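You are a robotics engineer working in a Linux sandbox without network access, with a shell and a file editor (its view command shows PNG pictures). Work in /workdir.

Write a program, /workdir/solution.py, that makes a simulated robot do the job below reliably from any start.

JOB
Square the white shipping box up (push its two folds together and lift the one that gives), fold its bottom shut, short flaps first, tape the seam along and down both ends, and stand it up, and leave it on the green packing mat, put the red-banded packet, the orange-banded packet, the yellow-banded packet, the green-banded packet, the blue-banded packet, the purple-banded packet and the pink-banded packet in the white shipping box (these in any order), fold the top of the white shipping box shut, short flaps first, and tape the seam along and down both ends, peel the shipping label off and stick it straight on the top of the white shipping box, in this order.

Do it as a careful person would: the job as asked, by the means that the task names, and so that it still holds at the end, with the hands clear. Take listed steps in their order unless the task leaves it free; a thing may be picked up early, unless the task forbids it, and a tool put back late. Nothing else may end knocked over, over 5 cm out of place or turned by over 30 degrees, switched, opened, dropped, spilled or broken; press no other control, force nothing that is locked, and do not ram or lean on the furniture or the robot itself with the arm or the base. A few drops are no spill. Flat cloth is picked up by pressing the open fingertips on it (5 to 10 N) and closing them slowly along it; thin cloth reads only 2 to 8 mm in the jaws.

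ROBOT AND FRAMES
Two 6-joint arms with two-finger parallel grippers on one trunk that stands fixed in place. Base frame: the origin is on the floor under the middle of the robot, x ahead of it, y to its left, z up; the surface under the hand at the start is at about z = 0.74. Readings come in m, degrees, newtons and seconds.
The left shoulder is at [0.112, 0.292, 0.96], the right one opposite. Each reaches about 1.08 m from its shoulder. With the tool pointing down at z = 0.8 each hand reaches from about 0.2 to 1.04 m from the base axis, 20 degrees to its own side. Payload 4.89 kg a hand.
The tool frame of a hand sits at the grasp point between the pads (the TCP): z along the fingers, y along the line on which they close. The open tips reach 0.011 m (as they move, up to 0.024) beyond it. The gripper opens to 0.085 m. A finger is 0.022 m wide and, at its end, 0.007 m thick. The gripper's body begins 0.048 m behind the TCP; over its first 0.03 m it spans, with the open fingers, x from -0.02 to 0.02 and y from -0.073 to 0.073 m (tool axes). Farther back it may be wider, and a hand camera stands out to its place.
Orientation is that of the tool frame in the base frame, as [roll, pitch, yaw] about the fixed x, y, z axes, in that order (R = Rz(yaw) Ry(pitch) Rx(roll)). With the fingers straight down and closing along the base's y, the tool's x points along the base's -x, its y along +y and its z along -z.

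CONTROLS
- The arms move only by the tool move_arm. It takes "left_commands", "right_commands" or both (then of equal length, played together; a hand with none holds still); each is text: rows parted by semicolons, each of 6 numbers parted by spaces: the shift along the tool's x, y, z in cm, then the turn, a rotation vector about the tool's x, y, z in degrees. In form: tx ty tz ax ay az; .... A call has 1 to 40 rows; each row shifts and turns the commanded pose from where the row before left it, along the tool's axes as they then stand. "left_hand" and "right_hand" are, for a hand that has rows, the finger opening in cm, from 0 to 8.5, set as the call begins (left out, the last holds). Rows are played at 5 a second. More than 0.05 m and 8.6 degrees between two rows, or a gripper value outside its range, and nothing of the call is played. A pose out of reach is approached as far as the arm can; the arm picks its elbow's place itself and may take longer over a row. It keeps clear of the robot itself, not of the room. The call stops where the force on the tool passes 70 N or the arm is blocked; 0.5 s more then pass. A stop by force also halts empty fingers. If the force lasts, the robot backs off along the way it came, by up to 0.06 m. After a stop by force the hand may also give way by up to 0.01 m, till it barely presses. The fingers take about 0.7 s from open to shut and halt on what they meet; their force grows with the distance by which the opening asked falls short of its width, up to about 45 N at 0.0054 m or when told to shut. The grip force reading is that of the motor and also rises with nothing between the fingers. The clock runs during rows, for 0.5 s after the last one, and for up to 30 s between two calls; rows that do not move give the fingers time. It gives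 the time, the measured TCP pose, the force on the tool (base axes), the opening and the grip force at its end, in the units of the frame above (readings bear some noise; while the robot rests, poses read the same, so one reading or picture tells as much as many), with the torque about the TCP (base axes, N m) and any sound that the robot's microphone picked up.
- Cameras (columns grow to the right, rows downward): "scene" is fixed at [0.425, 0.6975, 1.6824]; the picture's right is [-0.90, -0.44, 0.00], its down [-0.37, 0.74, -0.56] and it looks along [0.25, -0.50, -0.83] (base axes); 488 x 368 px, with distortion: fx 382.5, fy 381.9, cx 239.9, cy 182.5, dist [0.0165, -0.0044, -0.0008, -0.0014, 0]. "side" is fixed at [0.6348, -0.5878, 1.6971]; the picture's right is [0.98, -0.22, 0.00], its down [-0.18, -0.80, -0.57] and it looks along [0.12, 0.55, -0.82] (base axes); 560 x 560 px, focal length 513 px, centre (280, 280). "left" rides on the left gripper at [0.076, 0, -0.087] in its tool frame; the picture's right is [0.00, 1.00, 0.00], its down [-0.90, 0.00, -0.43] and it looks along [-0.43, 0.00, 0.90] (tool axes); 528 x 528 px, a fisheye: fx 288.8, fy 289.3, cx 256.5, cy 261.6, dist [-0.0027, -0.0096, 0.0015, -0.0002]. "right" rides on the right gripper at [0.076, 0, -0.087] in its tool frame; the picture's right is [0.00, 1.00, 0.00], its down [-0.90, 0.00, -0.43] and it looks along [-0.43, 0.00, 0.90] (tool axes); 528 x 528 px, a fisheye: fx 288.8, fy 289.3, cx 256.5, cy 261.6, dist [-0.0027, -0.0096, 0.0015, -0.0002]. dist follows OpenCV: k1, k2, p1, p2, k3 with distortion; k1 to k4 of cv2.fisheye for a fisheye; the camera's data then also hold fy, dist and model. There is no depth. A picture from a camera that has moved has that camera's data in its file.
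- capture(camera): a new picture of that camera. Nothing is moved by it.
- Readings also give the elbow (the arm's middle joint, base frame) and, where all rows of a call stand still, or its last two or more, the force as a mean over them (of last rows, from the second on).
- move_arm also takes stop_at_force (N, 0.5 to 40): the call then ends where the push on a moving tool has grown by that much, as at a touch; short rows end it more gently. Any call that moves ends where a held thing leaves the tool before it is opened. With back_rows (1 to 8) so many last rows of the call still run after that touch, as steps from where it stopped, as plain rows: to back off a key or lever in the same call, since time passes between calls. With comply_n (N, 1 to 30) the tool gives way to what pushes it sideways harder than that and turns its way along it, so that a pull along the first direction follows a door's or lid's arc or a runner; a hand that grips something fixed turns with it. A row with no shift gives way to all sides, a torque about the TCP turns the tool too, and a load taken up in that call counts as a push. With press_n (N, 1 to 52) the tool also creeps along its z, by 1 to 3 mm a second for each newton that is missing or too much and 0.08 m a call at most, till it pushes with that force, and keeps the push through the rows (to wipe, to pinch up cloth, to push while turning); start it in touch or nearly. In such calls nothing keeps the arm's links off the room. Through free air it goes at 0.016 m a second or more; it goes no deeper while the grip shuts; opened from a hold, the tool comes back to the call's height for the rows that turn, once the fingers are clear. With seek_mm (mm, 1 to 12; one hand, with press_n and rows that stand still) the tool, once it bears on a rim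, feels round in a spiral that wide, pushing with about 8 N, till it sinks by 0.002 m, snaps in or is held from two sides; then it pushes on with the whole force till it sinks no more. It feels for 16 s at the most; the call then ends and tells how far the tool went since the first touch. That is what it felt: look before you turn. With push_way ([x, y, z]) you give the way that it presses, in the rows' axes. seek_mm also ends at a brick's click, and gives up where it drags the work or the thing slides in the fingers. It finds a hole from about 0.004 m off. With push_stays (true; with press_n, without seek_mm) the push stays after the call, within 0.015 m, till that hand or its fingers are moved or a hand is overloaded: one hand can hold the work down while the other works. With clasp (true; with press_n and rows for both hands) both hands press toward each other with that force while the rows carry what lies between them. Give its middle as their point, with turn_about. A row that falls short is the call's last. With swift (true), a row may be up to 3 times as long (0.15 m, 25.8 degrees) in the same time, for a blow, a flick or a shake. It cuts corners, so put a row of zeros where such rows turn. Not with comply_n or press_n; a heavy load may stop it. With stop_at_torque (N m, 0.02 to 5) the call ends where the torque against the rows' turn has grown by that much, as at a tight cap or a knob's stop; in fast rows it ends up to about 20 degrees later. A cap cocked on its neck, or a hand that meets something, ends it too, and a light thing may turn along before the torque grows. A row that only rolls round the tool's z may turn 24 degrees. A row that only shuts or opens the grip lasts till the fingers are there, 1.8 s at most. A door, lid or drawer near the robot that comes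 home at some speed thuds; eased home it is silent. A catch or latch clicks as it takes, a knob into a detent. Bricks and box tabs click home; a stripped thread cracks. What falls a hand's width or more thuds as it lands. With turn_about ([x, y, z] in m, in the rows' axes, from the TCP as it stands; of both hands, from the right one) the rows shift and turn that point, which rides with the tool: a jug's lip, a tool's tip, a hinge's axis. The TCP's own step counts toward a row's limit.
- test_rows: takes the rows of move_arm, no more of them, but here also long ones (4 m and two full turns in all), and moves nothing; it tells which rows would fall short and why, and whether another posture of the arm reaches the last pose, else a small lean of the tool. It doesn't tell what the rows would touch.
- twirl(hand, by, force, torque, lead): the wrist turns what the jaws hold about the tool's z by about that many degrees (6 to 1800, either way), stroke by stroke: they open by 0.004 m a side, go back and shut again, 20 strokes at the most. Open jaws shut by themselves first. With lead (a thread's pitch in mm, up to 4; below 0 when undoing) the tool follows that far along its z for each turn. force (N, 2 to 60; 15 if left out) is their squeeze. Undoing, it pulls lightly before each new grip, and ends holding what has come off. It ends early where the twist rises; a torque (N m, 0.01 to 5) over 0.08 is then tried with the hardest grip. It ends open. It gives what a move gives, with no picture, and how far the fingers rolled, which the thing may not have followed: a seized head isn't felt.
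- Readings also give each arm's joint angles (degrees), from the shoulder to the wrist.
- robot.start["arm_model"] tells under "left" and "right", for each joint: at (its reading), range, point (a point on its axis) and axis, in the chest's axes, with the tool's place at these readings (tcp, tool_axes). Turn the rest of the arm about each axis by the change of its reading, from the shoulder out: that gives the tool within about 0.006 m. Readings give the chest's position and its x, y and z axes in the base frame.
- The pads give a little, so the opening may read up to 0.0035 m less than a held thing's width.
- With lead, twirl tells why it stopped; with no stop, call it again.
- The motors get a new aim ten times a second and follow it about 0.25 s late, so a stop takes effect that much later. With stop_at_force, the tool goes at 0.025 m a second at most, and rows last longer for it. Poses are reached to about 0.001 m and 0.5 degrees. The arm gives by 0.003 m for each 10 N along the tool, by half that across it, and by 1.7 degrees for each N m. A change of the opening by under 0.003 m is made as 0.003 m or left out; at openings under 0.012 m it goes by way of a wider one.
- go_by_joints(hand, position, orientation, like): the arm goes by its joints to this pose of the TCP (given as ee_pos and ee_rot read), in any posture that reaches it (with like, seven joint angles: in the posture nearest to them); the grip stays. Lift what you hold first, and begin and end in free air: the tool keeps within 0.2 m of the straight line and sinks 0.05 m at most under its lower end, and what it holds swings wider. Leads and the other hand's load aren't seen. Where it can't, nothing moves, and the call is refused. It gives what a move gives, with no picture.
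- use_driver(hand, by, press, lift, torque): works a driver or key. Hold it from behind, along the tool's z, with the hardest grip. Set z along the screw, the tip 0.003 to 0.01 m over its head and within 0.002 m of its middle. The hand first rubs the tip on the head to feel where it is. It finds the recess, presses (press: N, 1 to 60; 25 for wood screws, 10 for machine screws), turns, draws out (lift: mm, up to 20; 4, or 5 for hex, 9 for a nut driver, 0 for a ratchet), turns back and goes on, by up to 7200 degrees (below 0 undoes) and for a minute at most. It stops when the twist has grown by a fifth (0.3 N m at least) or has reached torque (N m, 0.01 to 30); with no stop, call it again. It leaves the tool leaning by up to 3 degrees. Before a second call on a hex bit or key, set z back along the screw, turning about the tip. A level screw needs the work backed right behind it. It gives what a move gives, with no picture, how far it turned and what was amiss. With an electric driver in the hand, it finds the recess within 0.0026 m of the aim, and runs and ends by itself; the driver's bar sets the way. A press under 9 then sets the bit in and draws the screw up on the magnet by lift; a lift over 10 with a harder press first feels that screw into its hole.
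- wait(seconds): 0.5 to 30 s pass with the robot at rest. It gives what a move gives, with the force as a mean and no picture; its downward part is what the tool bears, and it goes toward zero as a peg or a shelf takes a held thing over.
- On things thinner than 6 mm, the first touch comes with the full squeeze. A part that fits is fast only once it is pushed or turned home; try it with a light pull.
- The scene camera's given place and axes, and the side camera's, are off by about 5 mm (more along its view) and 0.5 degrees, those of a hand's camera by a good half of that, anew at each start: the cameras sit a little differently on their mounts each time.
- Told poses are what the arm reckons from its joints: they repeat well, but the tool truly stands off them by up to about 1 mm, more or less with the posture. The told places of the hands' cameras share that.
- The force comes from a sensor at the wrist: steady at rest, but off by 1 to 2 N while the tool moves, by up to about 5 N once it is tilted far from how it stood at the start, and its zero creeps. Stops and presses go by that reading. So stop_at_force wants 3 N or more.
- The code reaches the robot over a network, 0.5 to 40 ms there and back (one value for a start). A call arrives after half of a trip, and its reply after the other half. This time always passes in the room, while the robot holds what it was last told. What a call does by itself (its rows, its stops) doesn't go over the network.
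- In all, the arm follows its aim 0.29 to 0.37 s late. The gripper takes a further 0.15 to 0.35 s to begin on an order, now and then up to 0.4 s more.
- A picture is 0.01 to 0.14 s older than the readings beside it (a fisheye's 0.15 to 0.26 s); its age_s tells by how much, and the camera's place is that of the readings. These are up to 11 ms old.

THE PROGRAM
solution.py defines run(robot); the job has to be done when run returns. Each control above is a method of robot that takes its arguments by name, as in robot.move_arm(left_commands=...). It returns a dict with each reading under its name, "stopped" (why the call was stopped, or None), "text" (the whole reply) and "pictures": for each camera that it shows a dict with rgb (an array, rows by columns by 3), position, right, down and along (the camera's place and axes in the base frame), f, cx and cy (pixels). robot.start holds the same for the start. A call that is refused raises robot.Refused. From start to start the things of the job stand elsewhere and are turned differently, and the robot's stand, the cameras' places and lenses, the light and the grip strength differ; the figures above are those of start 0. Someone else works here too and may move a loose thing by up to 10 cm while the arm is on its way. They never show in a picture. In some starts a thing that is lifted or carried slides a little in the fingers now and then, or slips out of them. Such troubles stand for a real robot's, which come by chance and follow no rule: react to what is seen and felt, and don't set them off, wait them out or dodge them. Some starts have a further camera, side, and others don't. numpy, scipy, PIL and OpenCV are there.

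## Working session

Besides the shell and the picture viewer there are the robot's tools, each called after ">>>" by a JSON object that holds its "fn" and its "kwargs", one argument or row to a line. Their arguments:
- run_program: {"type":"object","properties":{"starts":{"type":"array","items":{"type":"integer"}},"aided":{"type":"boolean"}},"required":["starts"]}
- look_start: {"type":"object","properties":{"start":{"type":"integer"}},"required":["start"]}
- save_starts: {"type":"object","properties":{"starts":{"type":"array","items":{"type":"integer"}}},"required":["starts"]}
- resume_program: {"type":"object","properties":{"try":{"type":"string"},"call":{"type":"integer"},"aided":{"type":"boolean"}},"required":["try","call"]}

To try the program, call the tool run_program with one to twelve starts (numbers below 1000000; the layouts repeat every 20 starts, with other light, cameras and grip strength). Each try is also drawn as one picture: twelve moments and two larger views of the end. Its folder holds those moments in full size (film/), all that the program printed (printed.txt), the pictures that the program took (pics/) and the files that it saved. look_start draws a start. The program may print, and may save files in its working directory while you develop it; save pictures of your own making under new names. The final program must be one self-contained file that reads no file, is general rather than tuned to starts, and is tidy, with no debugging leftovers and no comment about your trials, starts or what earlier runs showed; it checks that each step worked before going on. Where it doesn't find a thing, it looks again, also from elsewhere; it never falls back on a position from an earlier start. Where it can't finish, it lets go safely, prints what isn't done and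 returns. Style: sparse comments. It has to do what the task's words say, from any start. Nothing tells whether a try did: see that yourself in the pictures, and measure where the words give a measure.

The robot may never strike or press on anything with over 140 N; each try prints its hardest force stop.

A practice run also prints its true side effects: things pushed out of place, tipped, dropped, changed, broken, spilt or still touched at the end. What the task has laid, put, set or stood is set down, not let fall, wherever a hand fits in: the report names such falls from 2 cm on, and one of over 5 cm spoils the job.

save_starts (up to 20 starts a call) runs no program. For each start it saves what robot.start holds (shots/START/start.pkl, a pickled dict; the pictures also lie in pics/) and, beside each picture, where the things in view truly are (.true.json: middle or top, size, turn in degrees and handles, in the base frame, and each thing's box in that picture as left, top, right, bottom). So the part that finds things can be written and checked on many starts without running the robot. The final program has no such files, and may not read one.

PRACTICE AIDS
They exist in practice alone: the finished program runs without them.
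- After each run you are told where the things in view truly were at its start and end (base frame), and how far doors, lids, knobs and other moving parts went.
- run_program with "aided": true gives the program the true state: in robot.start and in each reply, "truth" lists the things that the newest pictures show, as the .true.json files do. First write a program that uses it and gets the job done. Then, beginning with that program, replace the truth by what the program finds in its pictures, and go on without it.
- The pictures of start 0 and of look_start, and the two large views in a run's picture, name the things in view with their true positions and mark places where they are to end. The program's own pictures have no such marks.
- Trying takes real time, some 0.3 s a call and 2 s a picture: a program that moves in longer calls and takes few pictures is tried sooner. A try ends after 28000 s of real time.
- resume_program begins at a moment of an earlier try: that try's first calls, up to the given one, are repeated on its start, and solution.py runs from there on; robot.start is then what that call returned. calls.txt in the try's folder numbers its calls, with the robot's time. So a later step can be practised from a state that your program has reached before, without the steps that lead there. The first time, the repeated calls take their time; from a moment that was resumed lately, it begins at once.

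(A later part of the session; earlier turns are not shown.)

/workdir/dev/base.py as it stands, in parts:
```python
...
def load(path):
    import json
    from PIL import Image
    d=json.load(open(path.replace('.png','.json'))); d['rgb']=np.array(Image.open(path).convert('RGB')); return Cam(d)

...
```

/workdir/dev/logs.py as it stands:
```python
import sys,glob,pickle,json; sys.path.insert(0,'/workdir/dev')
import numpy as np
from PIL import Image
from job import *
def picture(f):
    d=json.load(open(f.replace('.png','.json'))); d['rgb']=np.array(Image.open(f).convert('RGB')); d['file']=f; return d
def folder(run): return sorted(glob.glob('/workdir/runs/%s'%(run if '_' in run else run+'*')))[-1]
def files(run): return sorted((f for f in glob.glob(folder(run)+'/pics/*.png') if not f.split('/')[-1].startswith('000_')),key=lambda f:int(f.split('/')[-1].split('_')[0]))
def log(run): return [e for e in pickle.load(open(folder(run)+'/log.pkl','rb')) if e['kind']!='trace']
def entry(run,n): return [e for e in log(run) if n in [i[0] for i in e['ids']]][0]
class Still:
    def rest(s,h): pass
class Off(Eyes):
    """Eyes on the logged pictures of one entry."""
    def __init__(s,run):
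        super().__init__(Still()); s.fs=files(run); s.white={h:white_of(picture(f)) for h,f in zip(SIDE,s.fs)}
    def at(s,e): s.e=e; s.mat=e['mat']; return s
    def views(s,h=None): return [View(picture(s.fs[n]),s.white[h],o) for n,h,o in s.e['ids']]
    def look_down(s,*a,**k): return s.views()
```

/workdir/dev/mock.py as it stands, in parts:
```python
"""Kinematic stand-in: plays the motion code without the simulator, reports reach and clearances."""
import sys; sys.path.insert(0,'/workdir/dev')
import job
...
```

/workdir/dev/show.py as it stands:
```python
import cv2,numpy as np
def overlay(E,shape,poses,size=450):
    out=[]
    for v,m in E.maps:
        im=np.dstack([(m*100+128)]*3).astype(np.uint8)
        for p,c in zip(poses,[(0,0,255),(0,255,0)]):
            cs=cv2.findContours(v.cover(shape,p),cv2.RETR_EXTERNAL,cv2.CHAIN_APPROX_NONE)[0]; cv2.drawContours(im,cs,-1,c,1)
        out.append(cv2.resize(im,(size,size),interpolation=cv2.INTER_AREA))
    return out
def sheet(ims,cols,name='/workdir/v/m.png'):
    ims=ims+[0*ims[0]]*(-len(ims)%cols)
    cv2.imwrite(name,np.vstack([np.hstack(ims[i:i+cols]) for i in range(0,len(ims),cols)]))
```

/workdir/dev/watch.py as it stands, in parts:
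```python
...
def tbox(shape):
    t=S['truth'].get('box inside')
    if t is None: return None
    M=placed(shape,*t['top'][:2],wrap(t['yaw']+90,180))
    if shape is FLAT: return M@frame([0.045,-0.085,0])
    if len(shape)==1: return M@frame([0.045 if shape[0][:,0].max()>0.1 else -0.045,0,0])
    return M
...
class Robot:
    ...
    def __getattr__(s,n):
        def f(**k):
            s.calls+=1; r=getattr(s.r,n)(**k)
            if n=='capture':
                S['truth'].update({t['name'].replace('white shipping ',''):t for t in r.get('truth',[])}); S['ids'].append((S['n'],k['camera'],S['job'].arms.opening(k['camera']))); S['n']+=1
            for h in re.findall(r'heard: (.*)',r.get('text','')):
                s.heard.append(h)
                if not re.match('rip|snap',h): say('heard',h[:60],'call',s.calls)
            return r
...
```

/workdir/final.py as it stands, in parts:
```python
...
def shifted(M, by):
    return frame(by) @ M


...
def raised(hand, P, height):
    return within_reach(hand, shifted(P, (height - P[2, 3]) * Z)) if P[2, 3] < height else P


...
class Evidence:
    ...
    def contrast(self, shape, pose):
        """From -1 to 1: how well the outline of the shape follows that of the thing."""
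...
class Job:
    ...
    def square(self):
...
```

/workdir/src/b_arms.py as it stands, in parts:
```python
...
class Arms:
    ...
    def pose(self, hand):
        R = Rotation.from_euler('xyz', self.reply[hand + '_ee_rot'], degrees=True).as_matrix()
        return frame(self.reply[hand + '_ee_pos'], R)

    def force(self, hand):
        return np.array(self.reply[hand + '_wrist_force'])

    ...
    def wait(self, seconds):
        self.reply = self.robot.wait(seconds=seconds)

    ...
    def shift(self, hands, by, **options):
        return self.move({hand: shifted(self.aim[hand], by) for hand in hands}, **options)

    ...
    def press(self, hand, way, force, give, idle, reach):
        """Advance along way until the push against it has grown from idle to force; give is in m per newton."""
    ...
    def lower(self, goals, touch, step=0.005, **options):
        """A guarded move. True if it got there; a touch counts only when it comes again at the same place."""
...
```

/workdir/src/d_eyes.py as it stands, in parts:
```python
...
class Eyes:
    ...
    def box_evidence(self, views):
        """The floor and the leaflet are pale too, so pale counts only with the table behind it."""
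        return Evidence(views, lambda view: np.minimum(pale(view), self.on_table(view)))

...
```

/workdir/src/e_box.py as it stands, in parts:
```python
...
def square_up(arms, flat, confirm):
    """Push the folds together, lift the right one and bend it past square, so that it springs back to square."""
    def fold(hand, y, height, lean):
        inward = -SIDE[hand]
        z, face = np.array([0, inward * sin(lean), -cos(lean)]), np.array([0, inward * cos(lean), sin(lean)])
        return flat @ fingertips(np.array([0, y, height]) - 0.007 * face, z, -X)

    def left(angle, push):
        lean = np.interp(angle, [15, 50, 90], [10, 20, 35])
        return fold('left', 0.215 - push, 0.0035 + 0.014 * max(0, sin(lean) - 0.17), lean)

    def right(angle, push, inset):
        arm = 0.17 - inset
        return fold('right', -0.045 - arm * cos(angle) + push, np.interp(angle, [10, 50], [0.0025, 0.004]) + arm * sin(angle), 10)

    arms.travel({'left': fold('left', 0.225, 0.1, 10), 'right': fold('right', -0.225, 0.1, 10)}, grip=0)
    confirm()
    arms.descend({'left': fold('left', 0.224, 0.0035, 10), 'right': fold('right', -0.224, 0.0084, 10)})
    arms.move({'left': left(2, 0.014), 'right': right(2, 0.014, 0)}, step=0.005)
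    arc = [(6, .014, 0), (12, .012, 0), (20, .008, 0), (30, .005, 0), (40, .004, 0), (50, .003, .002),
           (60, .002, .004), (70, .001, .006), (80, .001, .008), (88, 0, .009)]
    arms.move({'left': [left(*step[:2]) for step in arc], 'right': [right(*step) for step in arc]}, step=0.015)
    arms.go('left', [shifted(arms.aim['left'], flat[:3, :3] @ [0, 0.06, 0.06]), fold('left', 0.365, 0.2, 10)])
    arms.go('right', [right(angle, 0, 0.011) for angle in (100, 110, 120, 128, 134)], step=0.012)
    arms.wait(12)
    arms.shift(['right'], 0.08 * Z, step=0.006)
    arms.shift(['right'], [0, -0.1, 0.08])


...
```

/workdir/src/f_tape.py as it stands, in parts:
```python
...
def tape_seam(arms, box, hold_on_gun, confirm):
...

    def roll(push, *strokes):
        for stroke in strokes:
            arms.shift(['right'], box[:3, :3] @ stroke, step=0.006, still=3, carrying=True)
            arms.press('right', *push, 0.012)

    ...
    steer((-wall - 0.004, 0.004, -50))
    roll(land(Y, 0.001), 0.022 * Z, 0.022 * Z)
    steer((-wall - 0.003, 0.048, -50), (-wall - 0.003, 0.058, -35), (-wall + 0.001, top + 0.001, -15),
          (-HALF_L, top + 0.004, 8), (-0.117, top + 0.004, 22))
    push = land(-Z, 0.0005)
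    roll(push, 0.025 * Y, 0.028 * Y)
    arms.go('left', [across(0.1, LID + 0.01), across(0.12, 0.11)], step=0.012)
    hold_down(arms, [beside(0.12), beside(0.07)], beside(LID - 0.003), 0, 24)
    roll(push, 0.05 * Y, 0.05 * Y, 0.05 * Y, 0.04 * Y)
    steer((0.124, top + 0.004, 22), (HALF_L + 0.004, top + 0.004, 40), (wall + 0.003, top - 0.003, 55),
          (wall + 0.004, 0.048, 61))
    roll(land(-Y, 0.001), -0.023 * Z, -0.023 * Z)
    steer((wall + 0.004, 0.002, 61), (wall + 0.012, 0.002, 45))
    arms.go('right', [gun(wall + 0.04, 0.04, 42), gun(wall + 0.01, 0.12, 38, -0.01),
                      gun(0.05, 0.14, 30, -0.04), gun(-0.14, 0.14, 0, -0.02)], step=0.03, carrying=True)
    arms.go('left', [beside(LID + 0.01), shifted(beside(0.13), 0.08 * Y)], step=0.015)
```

```bash
cd /workdir && cat > solution.py <<'E'
import sys; sys.path.insert(0,'/workdir/dev')
import watch, job
from watch import *
src=open('/workdir/src/e_box.py').read()
src=src.replace("""    arms.go('right', [right(angle, 0, 0.011) for angle in (100, 110, 120, 128, 134)], step=0.012)
    arms.wait(12)
""","""    probe(arms,'88')
    for angle in (100,110,120,128):
        arms.go('right', right(angle, 0, INSET), step=0.012, still=2); probe(arms,angle)
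    for k in range(14):
        arms.shift(['right'],-0.004*Z,still=3); probe(arms,'down%d'%k)
        if arms.force('right')[2]>32: break
    arms.wait(8)
""")
exec(compile(src,'e','exec'),job.__dict__)
def probe(arms,tag):
    r=arms.robot.r.capture(camera='scene'); T={t['name'].replace('white shipping ',''):t for t in r['truth']}
    a=[t['now'] if 'back' not in n else 180-t['now'] for n,t in T.items() if 'wall' in n and 'now' in t]
    print(tag,'z=%.3f'%(arms.pose('right')[2,3]-0.0236-TABLE),arms.force('right').round(0),a[:1],T.get('box inside',{}).get('top',[0,0])[1])
job.probe=probe
def run(robot):
    job.INSET=0.011 if robot.start['truth'] and abs([t for t in robot.start['truth'] if 'mat' in t['name']][0]['top'][1])>0.02 else 0.007
    print(job.INSET)
    S['upto']=1; watch.run(robot)
E
```

```text
(no output)
```

>>> {"fn": "run_program", "kwargs": {
  "starts": [101,103],
  "aided": true
}}

```text
start 101: the program ran to its end; ended at 166 s after 99 calls; force stops 0; side effects: none; picture: runs/054_start101/film.png
truly, at the start (base frame, m): white shipping box middle [0.629, 0.098, 0.742], turned -75.0 degrees; green packing mat top [0.698, 0.05, 0.74], turned 90.0 degrees; red-banded packet middle [0.637, 0.345, 0.75], turned -121.0 degrees; white shipping box inside top [0.586, 0.086, 0.828], turned -75.0 degrees; orange-banded packet middle [0.543, 0.415, 0.75], turned -85.0 degrees; yellow-banded packet middle [0.906, 0.51, 0.75], turned 75.0 degrees; green-banded packet middle [0.774, 0.362, 0.75], turned -143.0 degrees; blue-banded packet middle [0.577, 0.577, 0.75], turned -75.0 degrees; purple-banded packet middle [0.679, 0.48, 0.75], turned -113.0 degrees; pink-banded packet middle [0.771, 0.507, 0.75], turned -96.0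 degrees; shipping label middle [0.692, -0.428, 0.815], turned -106.0 degrees; white shipping box back bottom flap middle [0.583, -0.091, 0.752], turned to 0.0 degrees (shut 90.0, open 0.0); white shipping box back wall middle [0.674, -0.066, 0.752], turned to 178.0 degrees (shut 90.0, open 0.0); white shipping box front bottom flap middle [0.539, 0.073, 0.742], turned to 0.0 degrees (shut 90.0, open 0.0); white shipping box left bottom flap middle [0.53, 0.118, 0.749], turned to 0.0 degrees (shut 90.0, open 0.0); white shipping box left wall middle [0.617, 0.142, 0.749], turned to 2.0 degrees (shut 90.0, open 0.0)
truly, at the end (base frame, m): white shipping box middle [0.55, 0.01, 0.876], turned -90.0 degrees; green packing mat top [0.698, 0.05, 0.74], turned 90.0 degrees; red-banded packet middle [0.637, 0.345, 0.75], turned -121.0 degrees; white shipping box inside top [0.637, 0.01, 0.921], turned -90.0 degrees; orange-banded packet middle [0.543, 0.415, 0.75], turned -85.0 degrees; yellow-banded packet middle [0.906, 0.51, 0.75], turned 75.0 degrees; green-banded packet middle [0.774, 0.362, 0.75], turned -143.0 degrees; blue-banded packet middle [0.577, 0.577, 0.75], turned -75.0 degrees; purple-banded packet middle [0.679, 0.48, 0.75], turned -113.0 degrees; pink-banded packet middle [0.771, 0.507, 0.75], turned -96.0 degrees; shipping label middle [0.692, -0.428, 0.815], turned -106.0 degrees; white shipping box left bottom flap middle [0.637, 0.142, 0.966], turned to -0.0 degrees (shut 90.0, open 0.0); white shipping box right bottom flap middle [0.636, -0.122, 0.966], turned to 0.0 degrees (shut 90.0, open 0.0); white shipping box left wall middle [0.637, 0.142, 0.876], turned to 90.0 degrees (shut 90.0, open 0.0); label feeder middle [0.714, -0.435, 0.777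], turned -106.0 degrees; white shipping box right wall middle [0.636, -0.122, 0.876], turned to 90.0 degrees (shut 90.0, open 0.0)
truly, parts that move: white shipping box back bottom flap turns from 90 (shut) to 0 (open) degrees: 0 at the start, 0 to 0 on the way, 0 at the end; white shipping box back wall turns from 90 (shut) to 0 (open) degrees: 178 at the start, 48.8 to 178 on the way, 89.8 at the end; white shipping box front bottom flap turns from 90 (shut) to 0 (open) degrees: 0 at the start, 0 to 0 on the way, 0 at the end; white shipping box left bottom flap turns from 90 (shut) to 0 (open) degrees: 0 at the start, 0 to 0 on the way, -0 at the end; white shipping box left wall turns from 90 (shut) to 0 (open) degrees: 2 at the start, 2 to 95.9 on the way, 90 at the end; white shipping box left top flap turns from 90 (shut) to 0 (open) degrees: 0 at the start, 0 to 0 on the way, -0 at the end; white shipping box front top flap turns from 90 (shut) to 0 (open) degrees: 0 at the start, 0 to 0 on the way, 0 at the end; white shipping box back top flap turns from 90 (shut) to 0 (open) degrees: 0 at the start, 0 to 0 on the way, 0 at the end
0.011
88 z=0.171 [ 5. -2. 16.] [88.5] 0.126
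100 z=0.164 [ 1. -0. 12.] [99.9] 0.129
110 z=0.156 [ 2.  1. 11.] [110.2] 0.129
120 z=0.139 [-0. -1.  1.] [118.3] 0.136
128 z=0.127 [-0. -1.  1.] [125.5] 0.138
down0 z=0.123 [-0. -1.  1.] [126.4] 0.138
down1 z=0.120 [ 0. -1.  1.] [127.3] 0.138
down2 z=0.115 [ 0. -0.  1.] [128.3] 0.138
down3 z=0.111 [-0. -0.  2.] [129.2] 0.138
down4 z=0.108 [ 1. -0.  2.] [130.2] 0.138
down5 z=0.104 [ 1. -0.  2.] [131.2] 0.138
down6 z=0.100 [ 0. -1.  1.] [132.4] 0.138
down7 z=0.096 [0. 0. 1.] [133.6] 0.138
down8 z=0.092 [ 0. -0.  1.] [135.0] 0.138
down9 z=0.091 [-1. -2.  6.] [135.0] 0.138
down10 z=0.090 [-0. -3. 12.] [135.0] 0.139
down11 z=0.089 [-2. -5. 19.] [135.0] 0.139
down12 z=0.088 [-3. -6. 24.] [135.0] 0.139
down13 z=0.088 [ -4. -10.  31.] [135.0] 0.139
square@0[bw=178; bw=85 lw=95 rw=95]
grip None t 166 calls 80 box[5 5 2]

start 103: the program ran to its end; ended at 129 s after 80 calls; force stops 0; side effects: none; picture: runs/054_start103/film.png
truly, at the start (base frame, m): white shipping box middle [0.693, 0.085, 0.742], turned -88.0 degrees; green packing mat top [0.698, 0.0, 0.74], turned 90.0 degrees; red-banded packet middle [0.615, 0.313, 0.75], turned 3.0 degrees; white shipping box inside top [0.648, 0.083, 0.828], turned -88.0 degrees; orange-banded packet middle [0.768, 0.288, 0.75], turned -59.0 degrees; yellow-banded packet middle [0.709, 0.507, 0.75], turned 179.0 degrees; green-banded packet middle [0.94, 0.316, 0.75], turned 66.0 degrees; blue-banded packet middle [0.587, 0.409, 0.75], turned 74.0 degrees; purple-banded packet middle [0.726, 0.41, 0.75], turned -83.0 degrees; pink-banded packet middle [0.907, 0.486, 0.75], turned -132.0 degrees; shipping label middle [0.855, -0.45, 0.815], turned -89.0 degrees; white shipping box back bottom flap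 middle [0.606, -0.089, 0.752], turned to 0.0 degrees (shut 90.0, open 0.0); white shipping box front bottom flap middle [0.599, 0.081, 0.742], turned to 0.0 degrees (shut 90.0, open 0.0); white shipping box back wall middle [0.699, -0.085, 0.752], turned to 178.0 degrees (shut 90.0, open 0.0); white shipping box left bottom flap middle [0.601, 0.126, 0.749], turned to 0.0 degrees (shut 90.0, open 0.0); white shipping box left wall middle [0.691, 0.13, 0.749], turned to 2.0 degrees (shut 90.0, open 0.0)
truly, at the end (base frame, m): white shipping box middle [0.553, 0.0, 0.876], turned -89.0 degrees; green packing mat top [0.698, 0.0, 0.74], turned 90.0 degrees; red-banded packet middle [0.615, 0.313, 0.75], turned 3.0 degrees; white shipping box inside top [0.64, 0.001, 0.921], turned -89.0 degrees; orange-banded packet middle [0.768, 0.288, 0.75], turned -59.0 degrees; yellow-banded packet middle [0.709, 0.507, 0.75], turned 179.0 degrees; green-banded packet middle [0.94, 0.316, 0.75], turned 66.0 degrees; blue-banded packet middle [0.587, 0.409, 0.75], turned 74.0 degrees; purple-banded packet middle [0.726, 0.41, 0.75], turned -83.0 degrees; pink-banded packet middle [0.907, 0.486, 0.75], turned -132.0 degrees; shipping label middle [0.855, -0.45, 0.815], turned -89.0 degrees; white shipping box left bottom flap middle [0.639, 0.132, 0.966], turned to 0.0 degrees (shut 90.0, open 0.0); white shipping box right bottom flap middle [0.641, -0.132, 0.966], turned to -0.0 degrees (shut 90.0, open 0.0); white shipping box left wall middle [0.639, 0.132, 0.876], turned to 89.2 degrees (shut 90.0, open 0.0); white shipping box right wall middle [0.641, -0.132, 0.876], turned to 89.2 degrees (shut 90.0, open 0.0); blue tape gun middle [0.694, -0.295, 0.769], turned -3.0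 degrees
truly, parts that move: white shipping box back bottom flap turns from 90 (shut) to 0 (open) degrees: 0 at the start, 0 to 0 on the way, 0 at the end; white shipping box front bottom flap turns from 90 (shut) to 0 (open) degrees: 0 at the start, 0 to 0.1 on the way, 0.1 at the end; white shipping box back wall turns from 90 (shut) to 0 (open) degrees: 178 at the start, 46.2 to 178 on the way, 85.4 at the end; white shipping box left bottom flap turns from 90 (shut) to 0 (open) degrees: 0 at the start, 0 to 0 on the way, 0 at the end; white shipping box left wall turns from 90 (shut) to 0 (open) degrees: 2 at the start, 2 to 95.8 on the way, 89.2 at the end; white shipping box left top flap turns from 90 (shut) to 0 (open) degrees: 0 at the start, 0 to 0 on the way, 0 at the end; white shipping box back top flap turns from 90 (shut) to 0 (open) degrees: 0 at the start, 0 to 0 on the way, 0 at the end; white shipping box right wall turns from 90 (shut) to 0 (open) degrees: 2 at the start, 2 to 135 on the way, 89.2 at the end
0.007
88 z=0.171 [ 3. -2. 16.] [88.2] 0.079
100 z=0.164 [ 1. -0.  4.] [99.8] 0.083
110 z=0.157 [1. 1. 5.] [109.6] 0.083
120 z=0.145 [1. 1. 3.] [119.8] 0.084
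128 z=0.132 [ 1. -0.  1.] [127.2] 0.085
down0 z=0.128 [0. 0. 1.] [128.0] 0.085
down1 z=0.124 [0. 0. 1.] [128.9] 0.085
down2 z=0.120 [-0. -0.  1.] [129.8] 0.085
down3 z=0.116 [-0.  0.  1.] [130.8] 0.085
down4 z=0.112 [-0.  1.  1.] [131.7] 0.085
down5 z=0.108 [-0.  0.  1.] [132.8] 0.085
down6 z=0.104 [-0.  0.  1.] [133.8] 0.085
down7 z=0.100 [0. 0. 1.] [135.0] 0.086
down8 z=0.099 [-0. -1.  6.] [135.0] 0.086
down9 z=0.098 [-1. -2. 14.] [135.0] 0.086
down10 z=0.098 [-2. -4. 19.] [135.0] 0.086
down11 z=0.097 [-5. -7. 26.] [135.0] 0.086
down12 z=0.096 [-4. -9. 34.] [135.0] 0.086
square@0[bw=178; bw=85 lw=95 rw=95]
grip None t 129 calls 62 box[4 3 1]
```

```bash
cd /workdir && python3 - <<'E'
def sub(f,a,b):
    s=open(f).read(); assert s.count(a)==1,(f,a,s.count(a)); open(f,'w').write(s.replace(a,b))
sub('src/e_box.py',"""for angle in (100, 110, 120, 128, 134)], step=0.012)
    arms.wait(12)
    arms.shift(['right'], 0.08 * Z, step=0.006)
    arms.shift(['right'], [0, -0.1, 0.08])
""","""for angle in (100, 110, 120, 128)], step=0.012)
    arms.lower({'right': shifted(arms.aim['right'], -0.07 * Z)}, 5, step=0.004)
    arms.wait(8)
    arms.go('right', raised('right', arms.aim['right'], TABLE + 0.225), step=0.006)
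    arms.shift(['right'], [0, -0.1, 0.08])
""")
sub('src/e_box.py',"lift the right one and bend it past square, so that it springs back to square.","lift the right one and bend it on till it stops; from there it springs back to square.")
E
cat > solution.py <<'E'
import sys; sys.path.insert(0,'/workdir/dev')
from watch import run, S
S['upto']=3
E
```

```text
(no output)
```

>>> {"fn": "run_program", "kwargs": {
  "starts": [101,103,109,110],
  "aided": true
}}

```text
start 101: the program ran to its end; ended at 438 s after 192 calls; force stops 0; side effects: none; picture: runs/055_start101/film.png
truly, at the start (base frame, m): white shipping box middle [0.629, 0.098, 0.742], turned -75.0 degrees; green packing mat top [0.698, 0.05, 0.74], turned 90.0 degrees; red-banded packet middle [0.637, 0.345, 0.75], turned -121.0 degrees; white shipping box inside top [0.586, 0.086, 0.828], turned -75.0 degrees; orange-banded packet middle [0.543, 0.415, 0.75], turned -85.0 degrees; yellow-banded packet middle [0.906, 0.51, 0.75], turned 75.0 degrees; green-banded packet middle [0.774, 0.362, 0.75], turned -143.0 degrees; blue-banded packet middle [0.577, 0.577, 0.75], turned -75.0 degrees; purple-banded packet middle [0.679, 0.48, 0.75], turned -113.0 degrees; pink-banded packet middle [0.771, 0.507, 0.75], turned -96.0 degrees; shipping label middle [0.692, -0.428, 0.815], turned -106.0 degrees; white shipping box back bottom flap middle [0.583, -0.091, 0.752], turned to 0.0 degrees (shut 90.0, open 0.0); white shipping box back wall middle [0.674, -0.066, 0.752], turned to 178.0 degrees (shut 90.0, open 0.0); white shipping box front bottom flap middle [0.539, 0.073, 0.742], turned to 0.0 degrees (shut 90.0, open 0.0); white shipping box left bottom flap middle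 [0.53, 0.118, 0.749], turned to 0.0 degrees (shut 90.0, open 0.0); white shipping box left wall middle [0.617, 0.142, 0.749], turned to 2.0 degrees (shut 90.0, open 0.0)
truly, at the end (base frame, m): white shipping box middle [0.54, 0.071, 0.876], turned -89.0 degrees; green packing mat top [0.698, 0.05, 0.74], turned 90.0 degrees; red-banded packet middle [0.637, 0.353, 0.75], turned -124.0 degrees; white shipping box inside top [0.627, 0.072, 0.921], turned -89.0 degrees; orange-banded packet middle [0.543, 0.415, 0.75], turned -85.0 degrees; yellow-banded packet middle [0.906, 0.51, 0.75], turned 75.0 degrees; green-banded packet middle [0.774, 0.362, 0.75], turned -143.0 degrees; blue-banded packet middle [0.577, 0.577, 0.75], turned -75.0 degrees; purple-banded packet middle [0.679, 0.48, 0.75], turned -113.0 degrees; pink-banded packet middle [0.771, 0.507, 0.75], turned -96.0 degrees; shipping label middle [0.692, -0.428, 0.815], turned -106.0 degrees; white shipping box left wall middle [0.626, 0.201, 0.876], turned to 88.1 degrees (shut 90.0, open 0.0); white shipping box left bottom flap middle [0.625, 0.158, 0.923], turned to 90.0 degrees (shut 90.0, open 0.0); label feeder middle [0.714, -0.435, 0.777], turned -106.0 degrees; white shipping box front bottom flap middle [0.584, 0.071, 0.927], turned to 90.2 degrees (shut 90.0, open 0.0); white shipping box left top flap middle [0.626, 0.201, 0.787], turned to 0.0 degrees (shut 90.0, open 0.0)
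truly, parts that move: white shipping box back bottom flap turns from 90 (shut) to 0 (open) degrees: 0 at the start, -1.5 to 90.3 on the way, 90.3 at the end; white shipping box back wall turns from 90 (shut) to 0 (open) degrees: 178 at the start, 45 to 178 on the way, 91.9 at the end; white shipping box front bottom flap turns from 90 (shut) to 0 (open) degrees: 0 at the start, -1.5 to 90.3 on the way, 90.2 at the end; white shipping box left bottom flap turns from 90 (shut) to 0 (open) degrees: 0 at the start, 0 to 146.4 on the way, 90 at the end; white shipping box left wall turns from 90 (shut) to 0 (open) degrees: 2 at the start, 2 to 121.3 on the way, 88.1 at the end; white shipping box left top flap turns from 90 (shut) to 0 (open) degrees: 0 at the start, 0 to 0 on the way, 0 at the end; white shipping box front top flap turns from 90 (shut) to 0 (open) degrees: 0 at the start, 0 to 0.5 on the way, 0.1 at the end; white shipping box back top flap turns from 90 (shut) to 0 (open) degrees: 0 at the start, 0 to 0 on the way, 0 at the end
250 OFF hold [  0.2  -0.8 -11.4] pic [36]
square@0[bw=178; bw=87 lw=93 rw=93] fold@61[lw=92 rbf=88; rbf=88; bbf=50 fbf=51] tape@96[sag-0; sag3; bw=92 lw=88; rw=88]
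grip 37 t 438 calls 192 box[6 7 3] gun[3 3 0] hold[ 4  2 11]

start 103: the program ran to its end; ended at 398 s after 169 calls; force stops 0; side effects: none; picture: runs/055_start103/film.png
truly, at the start (base frame, m): white shipping box middle [0.693, 0.085, 0.742], turned -88.0 degrees; green packing mat top [0.698, 0.0, 0.74], turned 90.0 degrees; red-banded packet middle [0.615, 0.313, 0.75], turned 3.0 degrees; white shipping box inside top [0.648, 0.083, 0.828], turned -88.0 degrees; orange-banded packet middle [0.768, 0.288, 0.75], turned -59.0 degrees; yellow-banded packet middle [0.709, 0.507, 0.75], turned 179.0 degrees; green-banded packet middle [0.94, 0.316, 0.75], turned 66.0 degrees; blue-banded packet middle [0.587, 0.409, 0.75], turned 74.0 degrees; purple-banded packet middle [0.726, 0.41, 0.75], turned -83.0 degrees; pink-banded packet middle [0.907, 0.486, 0.75], turned -132.0 degrees; shipping label middle [0.855, -0.45, 0.815], turned -89.0 degrees; white shipping box back bottom flap middle [0.606, -0.089, 0.752], turned to 0.0 degrees (shut 90.0, open 0.0); white shipping box front bottom flap middle [0.599, 0.081, 0.742], turned to 0.0 degrees (shut 90.0, open 0.0); white shipping box back wall middle [0.699, -0.085, 0.752], turned to 178.0 degrees (shut 90.0, open 0.0); white shipping box left bottom flap middle [0.601, 0.126, 0.749], turned to 0.0 degrees (shut 90.0, open 0.0); white shipping box left wall middle [0.691, 0.13, 0.749], turned to 2.0 degrees (shut 90.0, open 0.0)
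truly, at the end (base frame, m): white shipping box middle [0.54, 0.022, 0.876], turned -90.0 degrees; green packing mat top [0.698, 0.0, 0.74], turned 90.0 degrees; red-banded packet middle [0.615, 0.313, 0.75], turned 3.0 degrees; white shipping box inside top [0.627, 0.022, 0.921], turned -90.0 degrees; orange-banded packet middle [0.768, 0.288, 0.75], turned -59.0 degrees; yellow-banded packet middle [0.709, 0.507, 0.75], turned 179.0 degrees; green-banded packet middle [0.94, 0.316, 0.75], turned 66.0 degrees; blue-banded packet middle [0.587, 0.409, 0.75], turned 74.0 degrees; purple-banded packet middle [0.726, 0.41, 0.75], turned -83.0 degrees; pink-banded packet middle [0.907, 0.486, 0.75], turned -132.0 degrees; shipping label middle [0.855, -0.45, 0.815], turned -89.0 degrees; white shipping box left wall middle [0.626, 0.151, 0.876], turned to 88.0 degrees (shut 90.0, open 0.0); white shipping box left bottom flap middle [0.625, 0.108, 0.923], turned to 90.0 degrees (shut 90.0, open 0.0); white shipping box right wall middle [0.628, -0.113, 0.876], turned to 88.0 degrees (shut 90.0, open 0.0); white shipping box right bottom flap middle [0.629, -0.069, 0.923], turned to 90.0 degrees (shut 90.0, open 0.0); blue tape gun middle [0.693, -0.301, 0.769], turned 5.0 degrees
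truly, parts that move: white shipping box back bottom flap turns from 90 (shut) to 0 (open) degrees: 0 at the start, 0 to 90.3 on the way, 90.2 at the end; white shipping box front bottom flap turns from 90 (shut) to 0 (open) degrees: 0 at the start, 0 to 90.3 on the way, 90.2 at the end; white shipping box back wall turns from 90 (shut) to 0 (open) degrees: 178 at the start, 45 to 178 on the way, 92 at the end; white shipping box left bottom flap turns from 90 (shut) to 0 (open) degrees: 0 at the start, 0 to 145.3 on the way, 90 at the end; white shipping box left wall turns from 90 (shut) to 0 (open) degrees: 2 at the start, 2 to 126.1 on the way, 88 at the end; white shipping box left top flap turns from 90 (shut) to 0 (open) degrees: 0 at the start, 0 to 0 on the way, -0 at the end; white shipping box back top flap turns from 90 (shut) to 0 (open) degrees: 0 at the start, 0 to 0 on the way, 0 at the end; white shipping box right top flap turns from 90 (shut) to 0 (open) degrees: -0 at the start, -0 to -0 on the way, 0 at the end
square@0[bw=178; bw=87 lw=93 rw=93] fold@48[lbf=88; lbf=88 lw=88; bbf=50 fbf=50 lw=88] tape@83[sag-0; sag10; bw=92 lw=88; lw=88]
grip 44 t 398 calls 169 box[4 4 1] gun[2 2 0] hold[5 1 5]

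start 109: the program ran to its end; ended at 648 s after 284 calls; force stops 0; side effects: none; picture: runs/055_start109/film.png
truly, at the start (base frame, m): green packing mat top [0.698, 0.05, 0.74], turned 90.0 degrees; red-banded packet middle [0.575, 0.431, 0.75], turned -38.0 degrees; white shipping box inside top [0.645, 0.135, 0.828], turned -90.0 degrees; orange-banded packet middle [0.839, 0.448, 0.75], turned 159.0 degrees; yellow-banded packet middle [0.748, 0.345, 0.75], turned -89.0 degrees; green-banded packet middle [0.826, 0.345, 0.75], turned -93.0 degrees; blue-banded packet middle [0.58, 0.542, 0.75], turned 157.0 degrees; purple-banded packet middle [0.709, 0.473, 0.75], turned -91.0 degrees; pink-banded packet middle [0.839, 0.542, 0.75], turned 163.0 degrees; shipping label middle [0.748, -0.415, 0.815], turned -90.0 degrees; white shipping box back bottom flap middle [0.596, -0.035, 0.752], turned to 0.0 degrees (shut 90.0, open 0.0); white shipping box back wall middle [0.69, -0.035, 0.752], turned to 178.0 degrees (shut 90.0, open 0.0); white shipping box front bottom flap middle [0.596, 0.135, 0.742], turned to 0.0 degrees (shut 90.0, open 0.0); white shipping box back top flap middle [0.784, -0.035, 0.752], turned to 0.0 degrees (shut 90.0, open 0.0); white shipping box left bottom flap middle [0.6, 0.18, 0.749], turned to 0.0 degrees (shut 90.0, open 0.0); blue tape gun middle [0.714, -0.26, 0.769], turned 0.0 degrees
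truly, at the end (base frame, m): white shipping box middle [0.538, 0.073, 0.876], turned -90.0 degrees; green packing mat top [0.698, 0.05, 0.74], turned 90.0 degrees; red-banded packet middle [0.575, 0.431, 0.75], turned -38.0 degrees; white shipping box inside top [0.624, 0.073, 0.921], turned -90.0 degrees; orange-banded packet middle [0.839, 0.448, 0.75], turned 159.0 degrees; yellow-banded packet middle [0.748, 0.345, 0.75], turned -89.0 degrees; green-banded packet middle [0.826, 0.345, 0.75], turned -93.0 degrees; blue-banded packet middle [0.58, 0.542, 0.75], turned 157.0 degrees; purple-banded packet middle [0.709, 0.473, 0.75], turned -91.0 degrees; pink-banded packet middle [0.839, 0.542, 0.75], turned 163.0 degrees; shipping label middle [0.748, -0.415, 0.815], turned -90.0 degrees; white shipping box left wall middle [0.624, 0.205, 0.876], turned to 89.6 degrees (shut 90.0, open 0.0); white shipping box left bottom flap middle [0.624, 0.161, 0.923], turned to 90.0 degrees (shut 90.0, open 0.0); white shipping box front bottom flap middle [0.581, 0.073, 0.927], turned to 90.2 degrees (shut 90.0, open 0.0); white shipping box left top flap middle [0.624, 0.205, 0.787], turned to 0.0 degrees (shut 90.0, open 0.0); white shipping box back bottom flap middle [0.668, 0.073, 0.927], turned to 90.2 degrees (shut 90.0, open 0.0)
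truly, parts that move: white shipping box back bottom flap turns from 90 (shut) to 0 (open) degrees: 0 at the start, 0 to 90.3 on the way, 90.2 at the end; white shipping box back wall turns from 90 (shut) to 0 (open) degrees: 178 at the start, 45 to 178 on the way, 90.4 at the end; white shipping box front bottom flap turns from 90 (shut) to 0 (open) degrees: 0 at the start, 0 to 90.3 on the way, 90.2 at the end; white shipping box back top flap turns from 90 (shut) to 0 (open) degrees: 0 at the start, 0 to 1.5 on the way, 1.5 at the end; white shipping box left bottom flap turns from 90 (shut) to 0 (open) degrees: 0 at the start, 0 to 143.1 on the way, 90 at the end; white shipping box left wall turns from 90 (shut) to 0 (open) degrees: 2 at the start, 2 to 93.4 on the way, 89.6 at the end; white shipping box left top flap turns from 90 (shut) to 0 (open) degrees: 0 at the start, 0 to 0 on the way, 0 at the end; white shipping box front top flap turns from 90 (shut) to 0 (open) degrees: 0 at the start, -0.1 to 0.8 on the way, -0.1 at the end
423 tape -1 ####........################
423 TAPE NOT WHOLE [47, 48]
square@0[bw=178; bw=87 lw=93 rw=93] fold@64[lbf=87; bbf=50 fbf=50 lbf=88] tape@99[sag-0; sag15; sag-0; sag11]
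grip 24 t 648 calls 284 box[5 4 2] gun[3 4 0] hold[2 1 2]

start 110: the program ran to its end; ended at 415 s after 179 calls; force stops 0; side effects: none; picture: runs/055_start110/film.png
truly, at the start (base frame, m): white shipping box middle [0.619, 0.08, 0.742], turned -70.0 degrees; green packing mat top [0.698, 0.0, 0.74], turned 90.0 degrees; red-banded packet middle [0.638, 0.314, 0.75], turned 2.0 degrees; white shipping box inside top [0.577, 0.065, 0.828], turned -70.0 degrees; orange-banded packet middle [0.939, 0.328, 0.75], turned 51.0 degrees; yellow-banded packet middle [0.753, 0.286, 0.75], turned -86.0 degrees; green-banded packet middle [0.844, 0.259, 0.75], turned -79.0 degrees; blue-banded packet middle [0.589, 0.41, 0.75], turned -60.0 degrees; purple-banded packet middle [0.709, 0.407, 0.75], turned -71.0 degrees; pink-banded packet middle [0.833, 0.377, 0.75], turned -90.0 degrees; shipping label middle [0.728, -0.491, 0.815], turned -82.0 degrees; white shipping box back bottom flap middle [0.589, -0.111, 0.752], turned to 0.0 degrees (shut 90.0, open 0.0); white shipping box back wall middle [0.677, -0.079, 0.752], turned to 178.0 degrees (shut 90.0, open 0.0); white shipping box front bottom flap middle [0.531, 0.048, 0.742], turned to 0.0 degrees (shut 90.0, open 0.0); white shipping box left bottom flap middle [0.519, 0.092, 0.749], turned to 0.0 degrees (shut 90.0, open 0.0); white shipping box back top flap middle [0.765, -0.047, 0.752], turned to 0.0 degrees (shut 90.0, open 0.0)
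truly, at the end (base frame, m): white shipping box middle [0.544, 0.02, 0.876], turned -90.0 degrees; green packing mat top [0.698, 0.0, 0.74], turned 90.0 degrees; red-banded packet middle [0.638, 0.314, 0.75], turned 2.0 degrees; white shipping box inside top [0.631, 0.02, 0.921], turned -90.0 degrees; orange-banded packet middle [0.939, 0.328, 0.75], turned 51.0 degrees; yellow-banded packet middle [0.753, 0.287, 0.75], turned -86.0 degrees; green-banded packet middle [0.844, 0.259, 0.75], turned -79.0 degrees; blue-banded packet middle [0.589, 0.41, 0.75], turned -60.0 degrees; purple-banded packet middle [0.709, 0.407, 0.75], turned -71.0 degrees; pink-banded packet middle [0.833, 0.377, 0.75], turned -90.0 degrees; shipping label middle [0.728, -0.491, 0.815], turned -82.0 degrees; white shipping box left wall middle [0.631, 0.151, 0.876], turned to 89.3 degrees (shut 90.0, open 0.0); white shipping box left bottom flap middle [0.63, 0.108, 0.923], turned to 90.0 degrees (shut 90.0, open 0.0); white shipping box right wall middle [0.631, -0.113, 0.876], turned to 89.3 degrees (shut 90.0, open 0.0); white shipping box right bottom flap middle [0.631, -0.07, 0.923], turned to 90.0 degrees (shut 90.0, open 0.0); label feeder middle [0.751, -0.488, 0.777], turned -82.0 degrees
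truly, parts that move: white shipping box back bottom flap turns from 90 (shut) to 0 (open) degrees: 0 at the start, 0 to 90.3 on the way, 90.2 at the end; white shipping box back wall turns from 90 (shut) to 0 (open) degrees: 178 at the start, 45 to 178 on the way, 90.7 at the end; white shipping box front bottom flap turns from 90 (shut) to 0 (open) degrees: 0 at the start, 0 to 90.3 on the way, 90.2 at the end; white shipping box left bottom flap turns from 90 (shut) to 0 (open) degrees: 0 at the start, 0 to 143.3 on the way, 90 at the end; white shipping box back top flap turns from 90 (shut) to 0 (open) degrees: 0 at the start, 0 to 0 on the way, 0 at the end; white shipping box left top flap turns from 90 (shut) to 0 (open) degrees: 0 at the start, 0 to 1.3 on the way, 1.2 at the end; white shipping box front top flap turns from 90 (shut) to 0 (open) degrees: 0 at the start, 0 to 0.8 on the way, 0.6 at the end; white shipping box left wall turns from 90 (shut) to 0 (open) degrees: 2 at the start, 2 to 93.2 on the way, 89.3 at the end
82 box_is_at False true off [ 1. -3.  0.] pic [12, 13]
Setback: the box has moved
85   (call 39)
95 OTHER SHAPE bw=87 lw=93 rw=93 pic [16, 17]
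square@0[bw=178; bw=87 lw=93 rw=93] fold@55[lbf=87 rw=88; lbf=87; bbf=51 fbf=50 lbf=88] tape@90[sag0; sag9]
grip 27 t 415 calls 179 box[3 4 1] gun[2 3 1] hold[1 2 3]
```

```bash
cd /workdir; cat > /tmp/q2.py <<'E'
import sys; sys.path.insert(0,'/workdir/dev')
from logs import *
for run in sys.argv[1:]:
    L=pickle.load(open(folder(run)+'/log.pkl','rb')); print(run); o=[]
    for e in L:
        if e['kind']=='trace' and e['a'][0]=='pressed': a=e['a']; o.append('%s%+.1f/%.1fN'%(a[1][0],a[2]*1000,a[3]))
        if e['kind']=='hold_on_gun': o.append('|')
        if e['kind']=='tape_is_whole': print(' '.join(o),e['result']); o=[]
E
python3 /tmp/q2.py 055_start109 055_start101 055_start103 055_start110 053_start104
```

```text
055_start109
l-0.3/9.8N r-2.9/9.6N | | l+9.4/23.7N | r+7.9/7.0N r+0.5/6.6N r+2.3/7.1N | r+4.2/7.7N r+0.0/7.1N r+0.0/7.2N l+9.5/22.7N r+2.5/7.1N r+0.0/7.7N r+0.0/7.0N r-0.5/7.7N | r+1.3/7.8N r+0.0/7.3N r+0.0/6.3N | False
| | l+7.6/26.6N | r+6.0/7.7N r+0.1/6.6N r+0.5/6.7N | r+3.6/6.7N r+0.0/6.8N r+0.0/7.2N l+9.7/24.5N r-0.5/7.7N r+0.0/7.6N r-1.2/6.6N r+0.0/6.4N | r+5.7/7.2N r+0.0/6.3N r+1.0/7.1N | True
055_start101
l+0.0/9.5N r-3.4/9.1N | | l+8.9/25.5N | r+14.6/7.0N r+1.4/7.8N r+1.7/7.6N | r+5.6/6.8N r+0.0/7.1N r+0.0/6.4N l+9.4/24.8N r+1.1/6.2N r-0.9/7.0N r-1.3/6.9N r-0.2/6.4N | r+2.2/6.4N r+2.6/7.2N r+0.0/6.5N | True
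055_start103
l-0.5/9.3N r-3.7/8.3N | | l+8.4/23.7N | r+5.1/7.7N r+0.0/6.4N r+1.2/6.4N | r+0.0/6.7N r+0.0/6.2N r-0.1/6.6N l+8.6/22.6N r+0.5/6.3N r-1.1/7.0N r+0.0/7.8N r-0.8/7.3N | r+1.8/6.4N r+1.5/7.4N r+0.0/7.1N | True
055_start110
l+0.0/8.9N r-4.4/9.1N | | l+9.7/25.5N | r+6.0/6.3N r+1.6/6.4N r+0.7/6.3N | r+1.1/6.5N r+0.0/6.6N r+0.0/7.2N l+8.7/22.2N r+1.9/7.4N r-1.0/7.6N r-1.3/6.7N r-1.0/6.4N | r+2.6/6.5N r+1.3/6.8N r+0.0/6.6N | True
053_start104
l+0.0/8.3N r-3.2/8.7N | | l+9.2/23.8N | r+6.0/6.7N r+2.8/6.9N r+0.0/6.8N | r+5.1/7.2N r+0.5/7.8N r-0.8/6.7N l+10.0/23.0N r+1.5/6.9N r-0.8/7.2N r-0.8/7.2N r-0.5/7.0N | r+4.3/7.1N r+0.0/6.5N r+0.0/6.8N | True
```

```bash
cd /workdir && python3 - <<'E'
def sub(f,a,b):
    s=open(f).read(); assert s.count(a)==1,(f,a,s.count(a)); open(f,'w').write(s.replace(a,b))
sub('src/f_tape.py',"""    def roll(push, *strokes):
        for stroke in strokes:
""","""    def roll(push, *strokes):
        arms.press('right', *push, 0.012)
        for stroke in strokes:
""")
sub('src/f_tape.py',"roll(push, 0.05 * Y, 0.05 * Y, 0.05 * Y, 0.04 * Y)","roll(push, *[0.038 * Y] * 5)")
E
cat > /tmp/q3.py <<'E'
import sys; sys.path.insert(0,'/workdir/dev')
from logs import *
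from show import *
run='055_start110'; e=entry(run,12); E=Off(run).at(e); shape,box=e['args'][:2]
ev=E.box_evidence(E.views()); fit=ev.fit(shape,box,0.06); print(gap(fit,box),(fit-box)[:3,3],ev.contrast(shape,box),ev.contrast(shape,fit))
ims=overlay(ev,shape,[box,fit],400)
ims+=[cv2.resize(np.uint8(np.clip(v.rgb[...,::-1]*220,0,255)),(400,400)) for v,_ in ev.maps]
sheet(ims,4)
E
python3 /tmp/q3.py
```

```text
(np.float64(0.01800694310536908), np.float64(0.2500000000000004)) [-0.018  -0.0003  0.    ] 0.4283622255969389 0.4752007906668308
```

View /workdir/v/m.png

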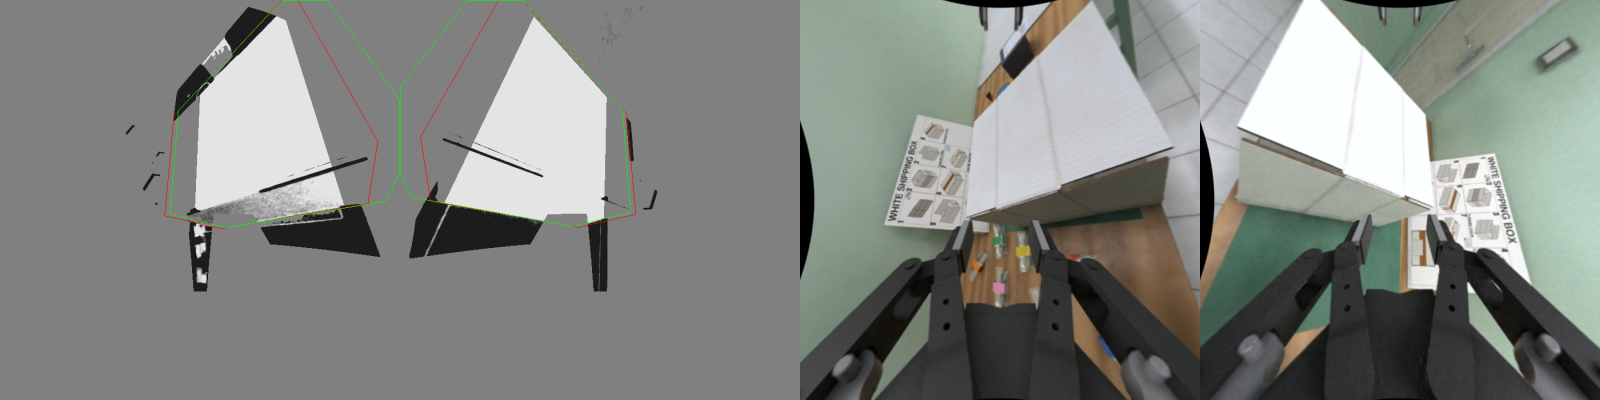

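```bash
cd /workdir && cp dev/full.py solution.py
```

```text
(no output)
```

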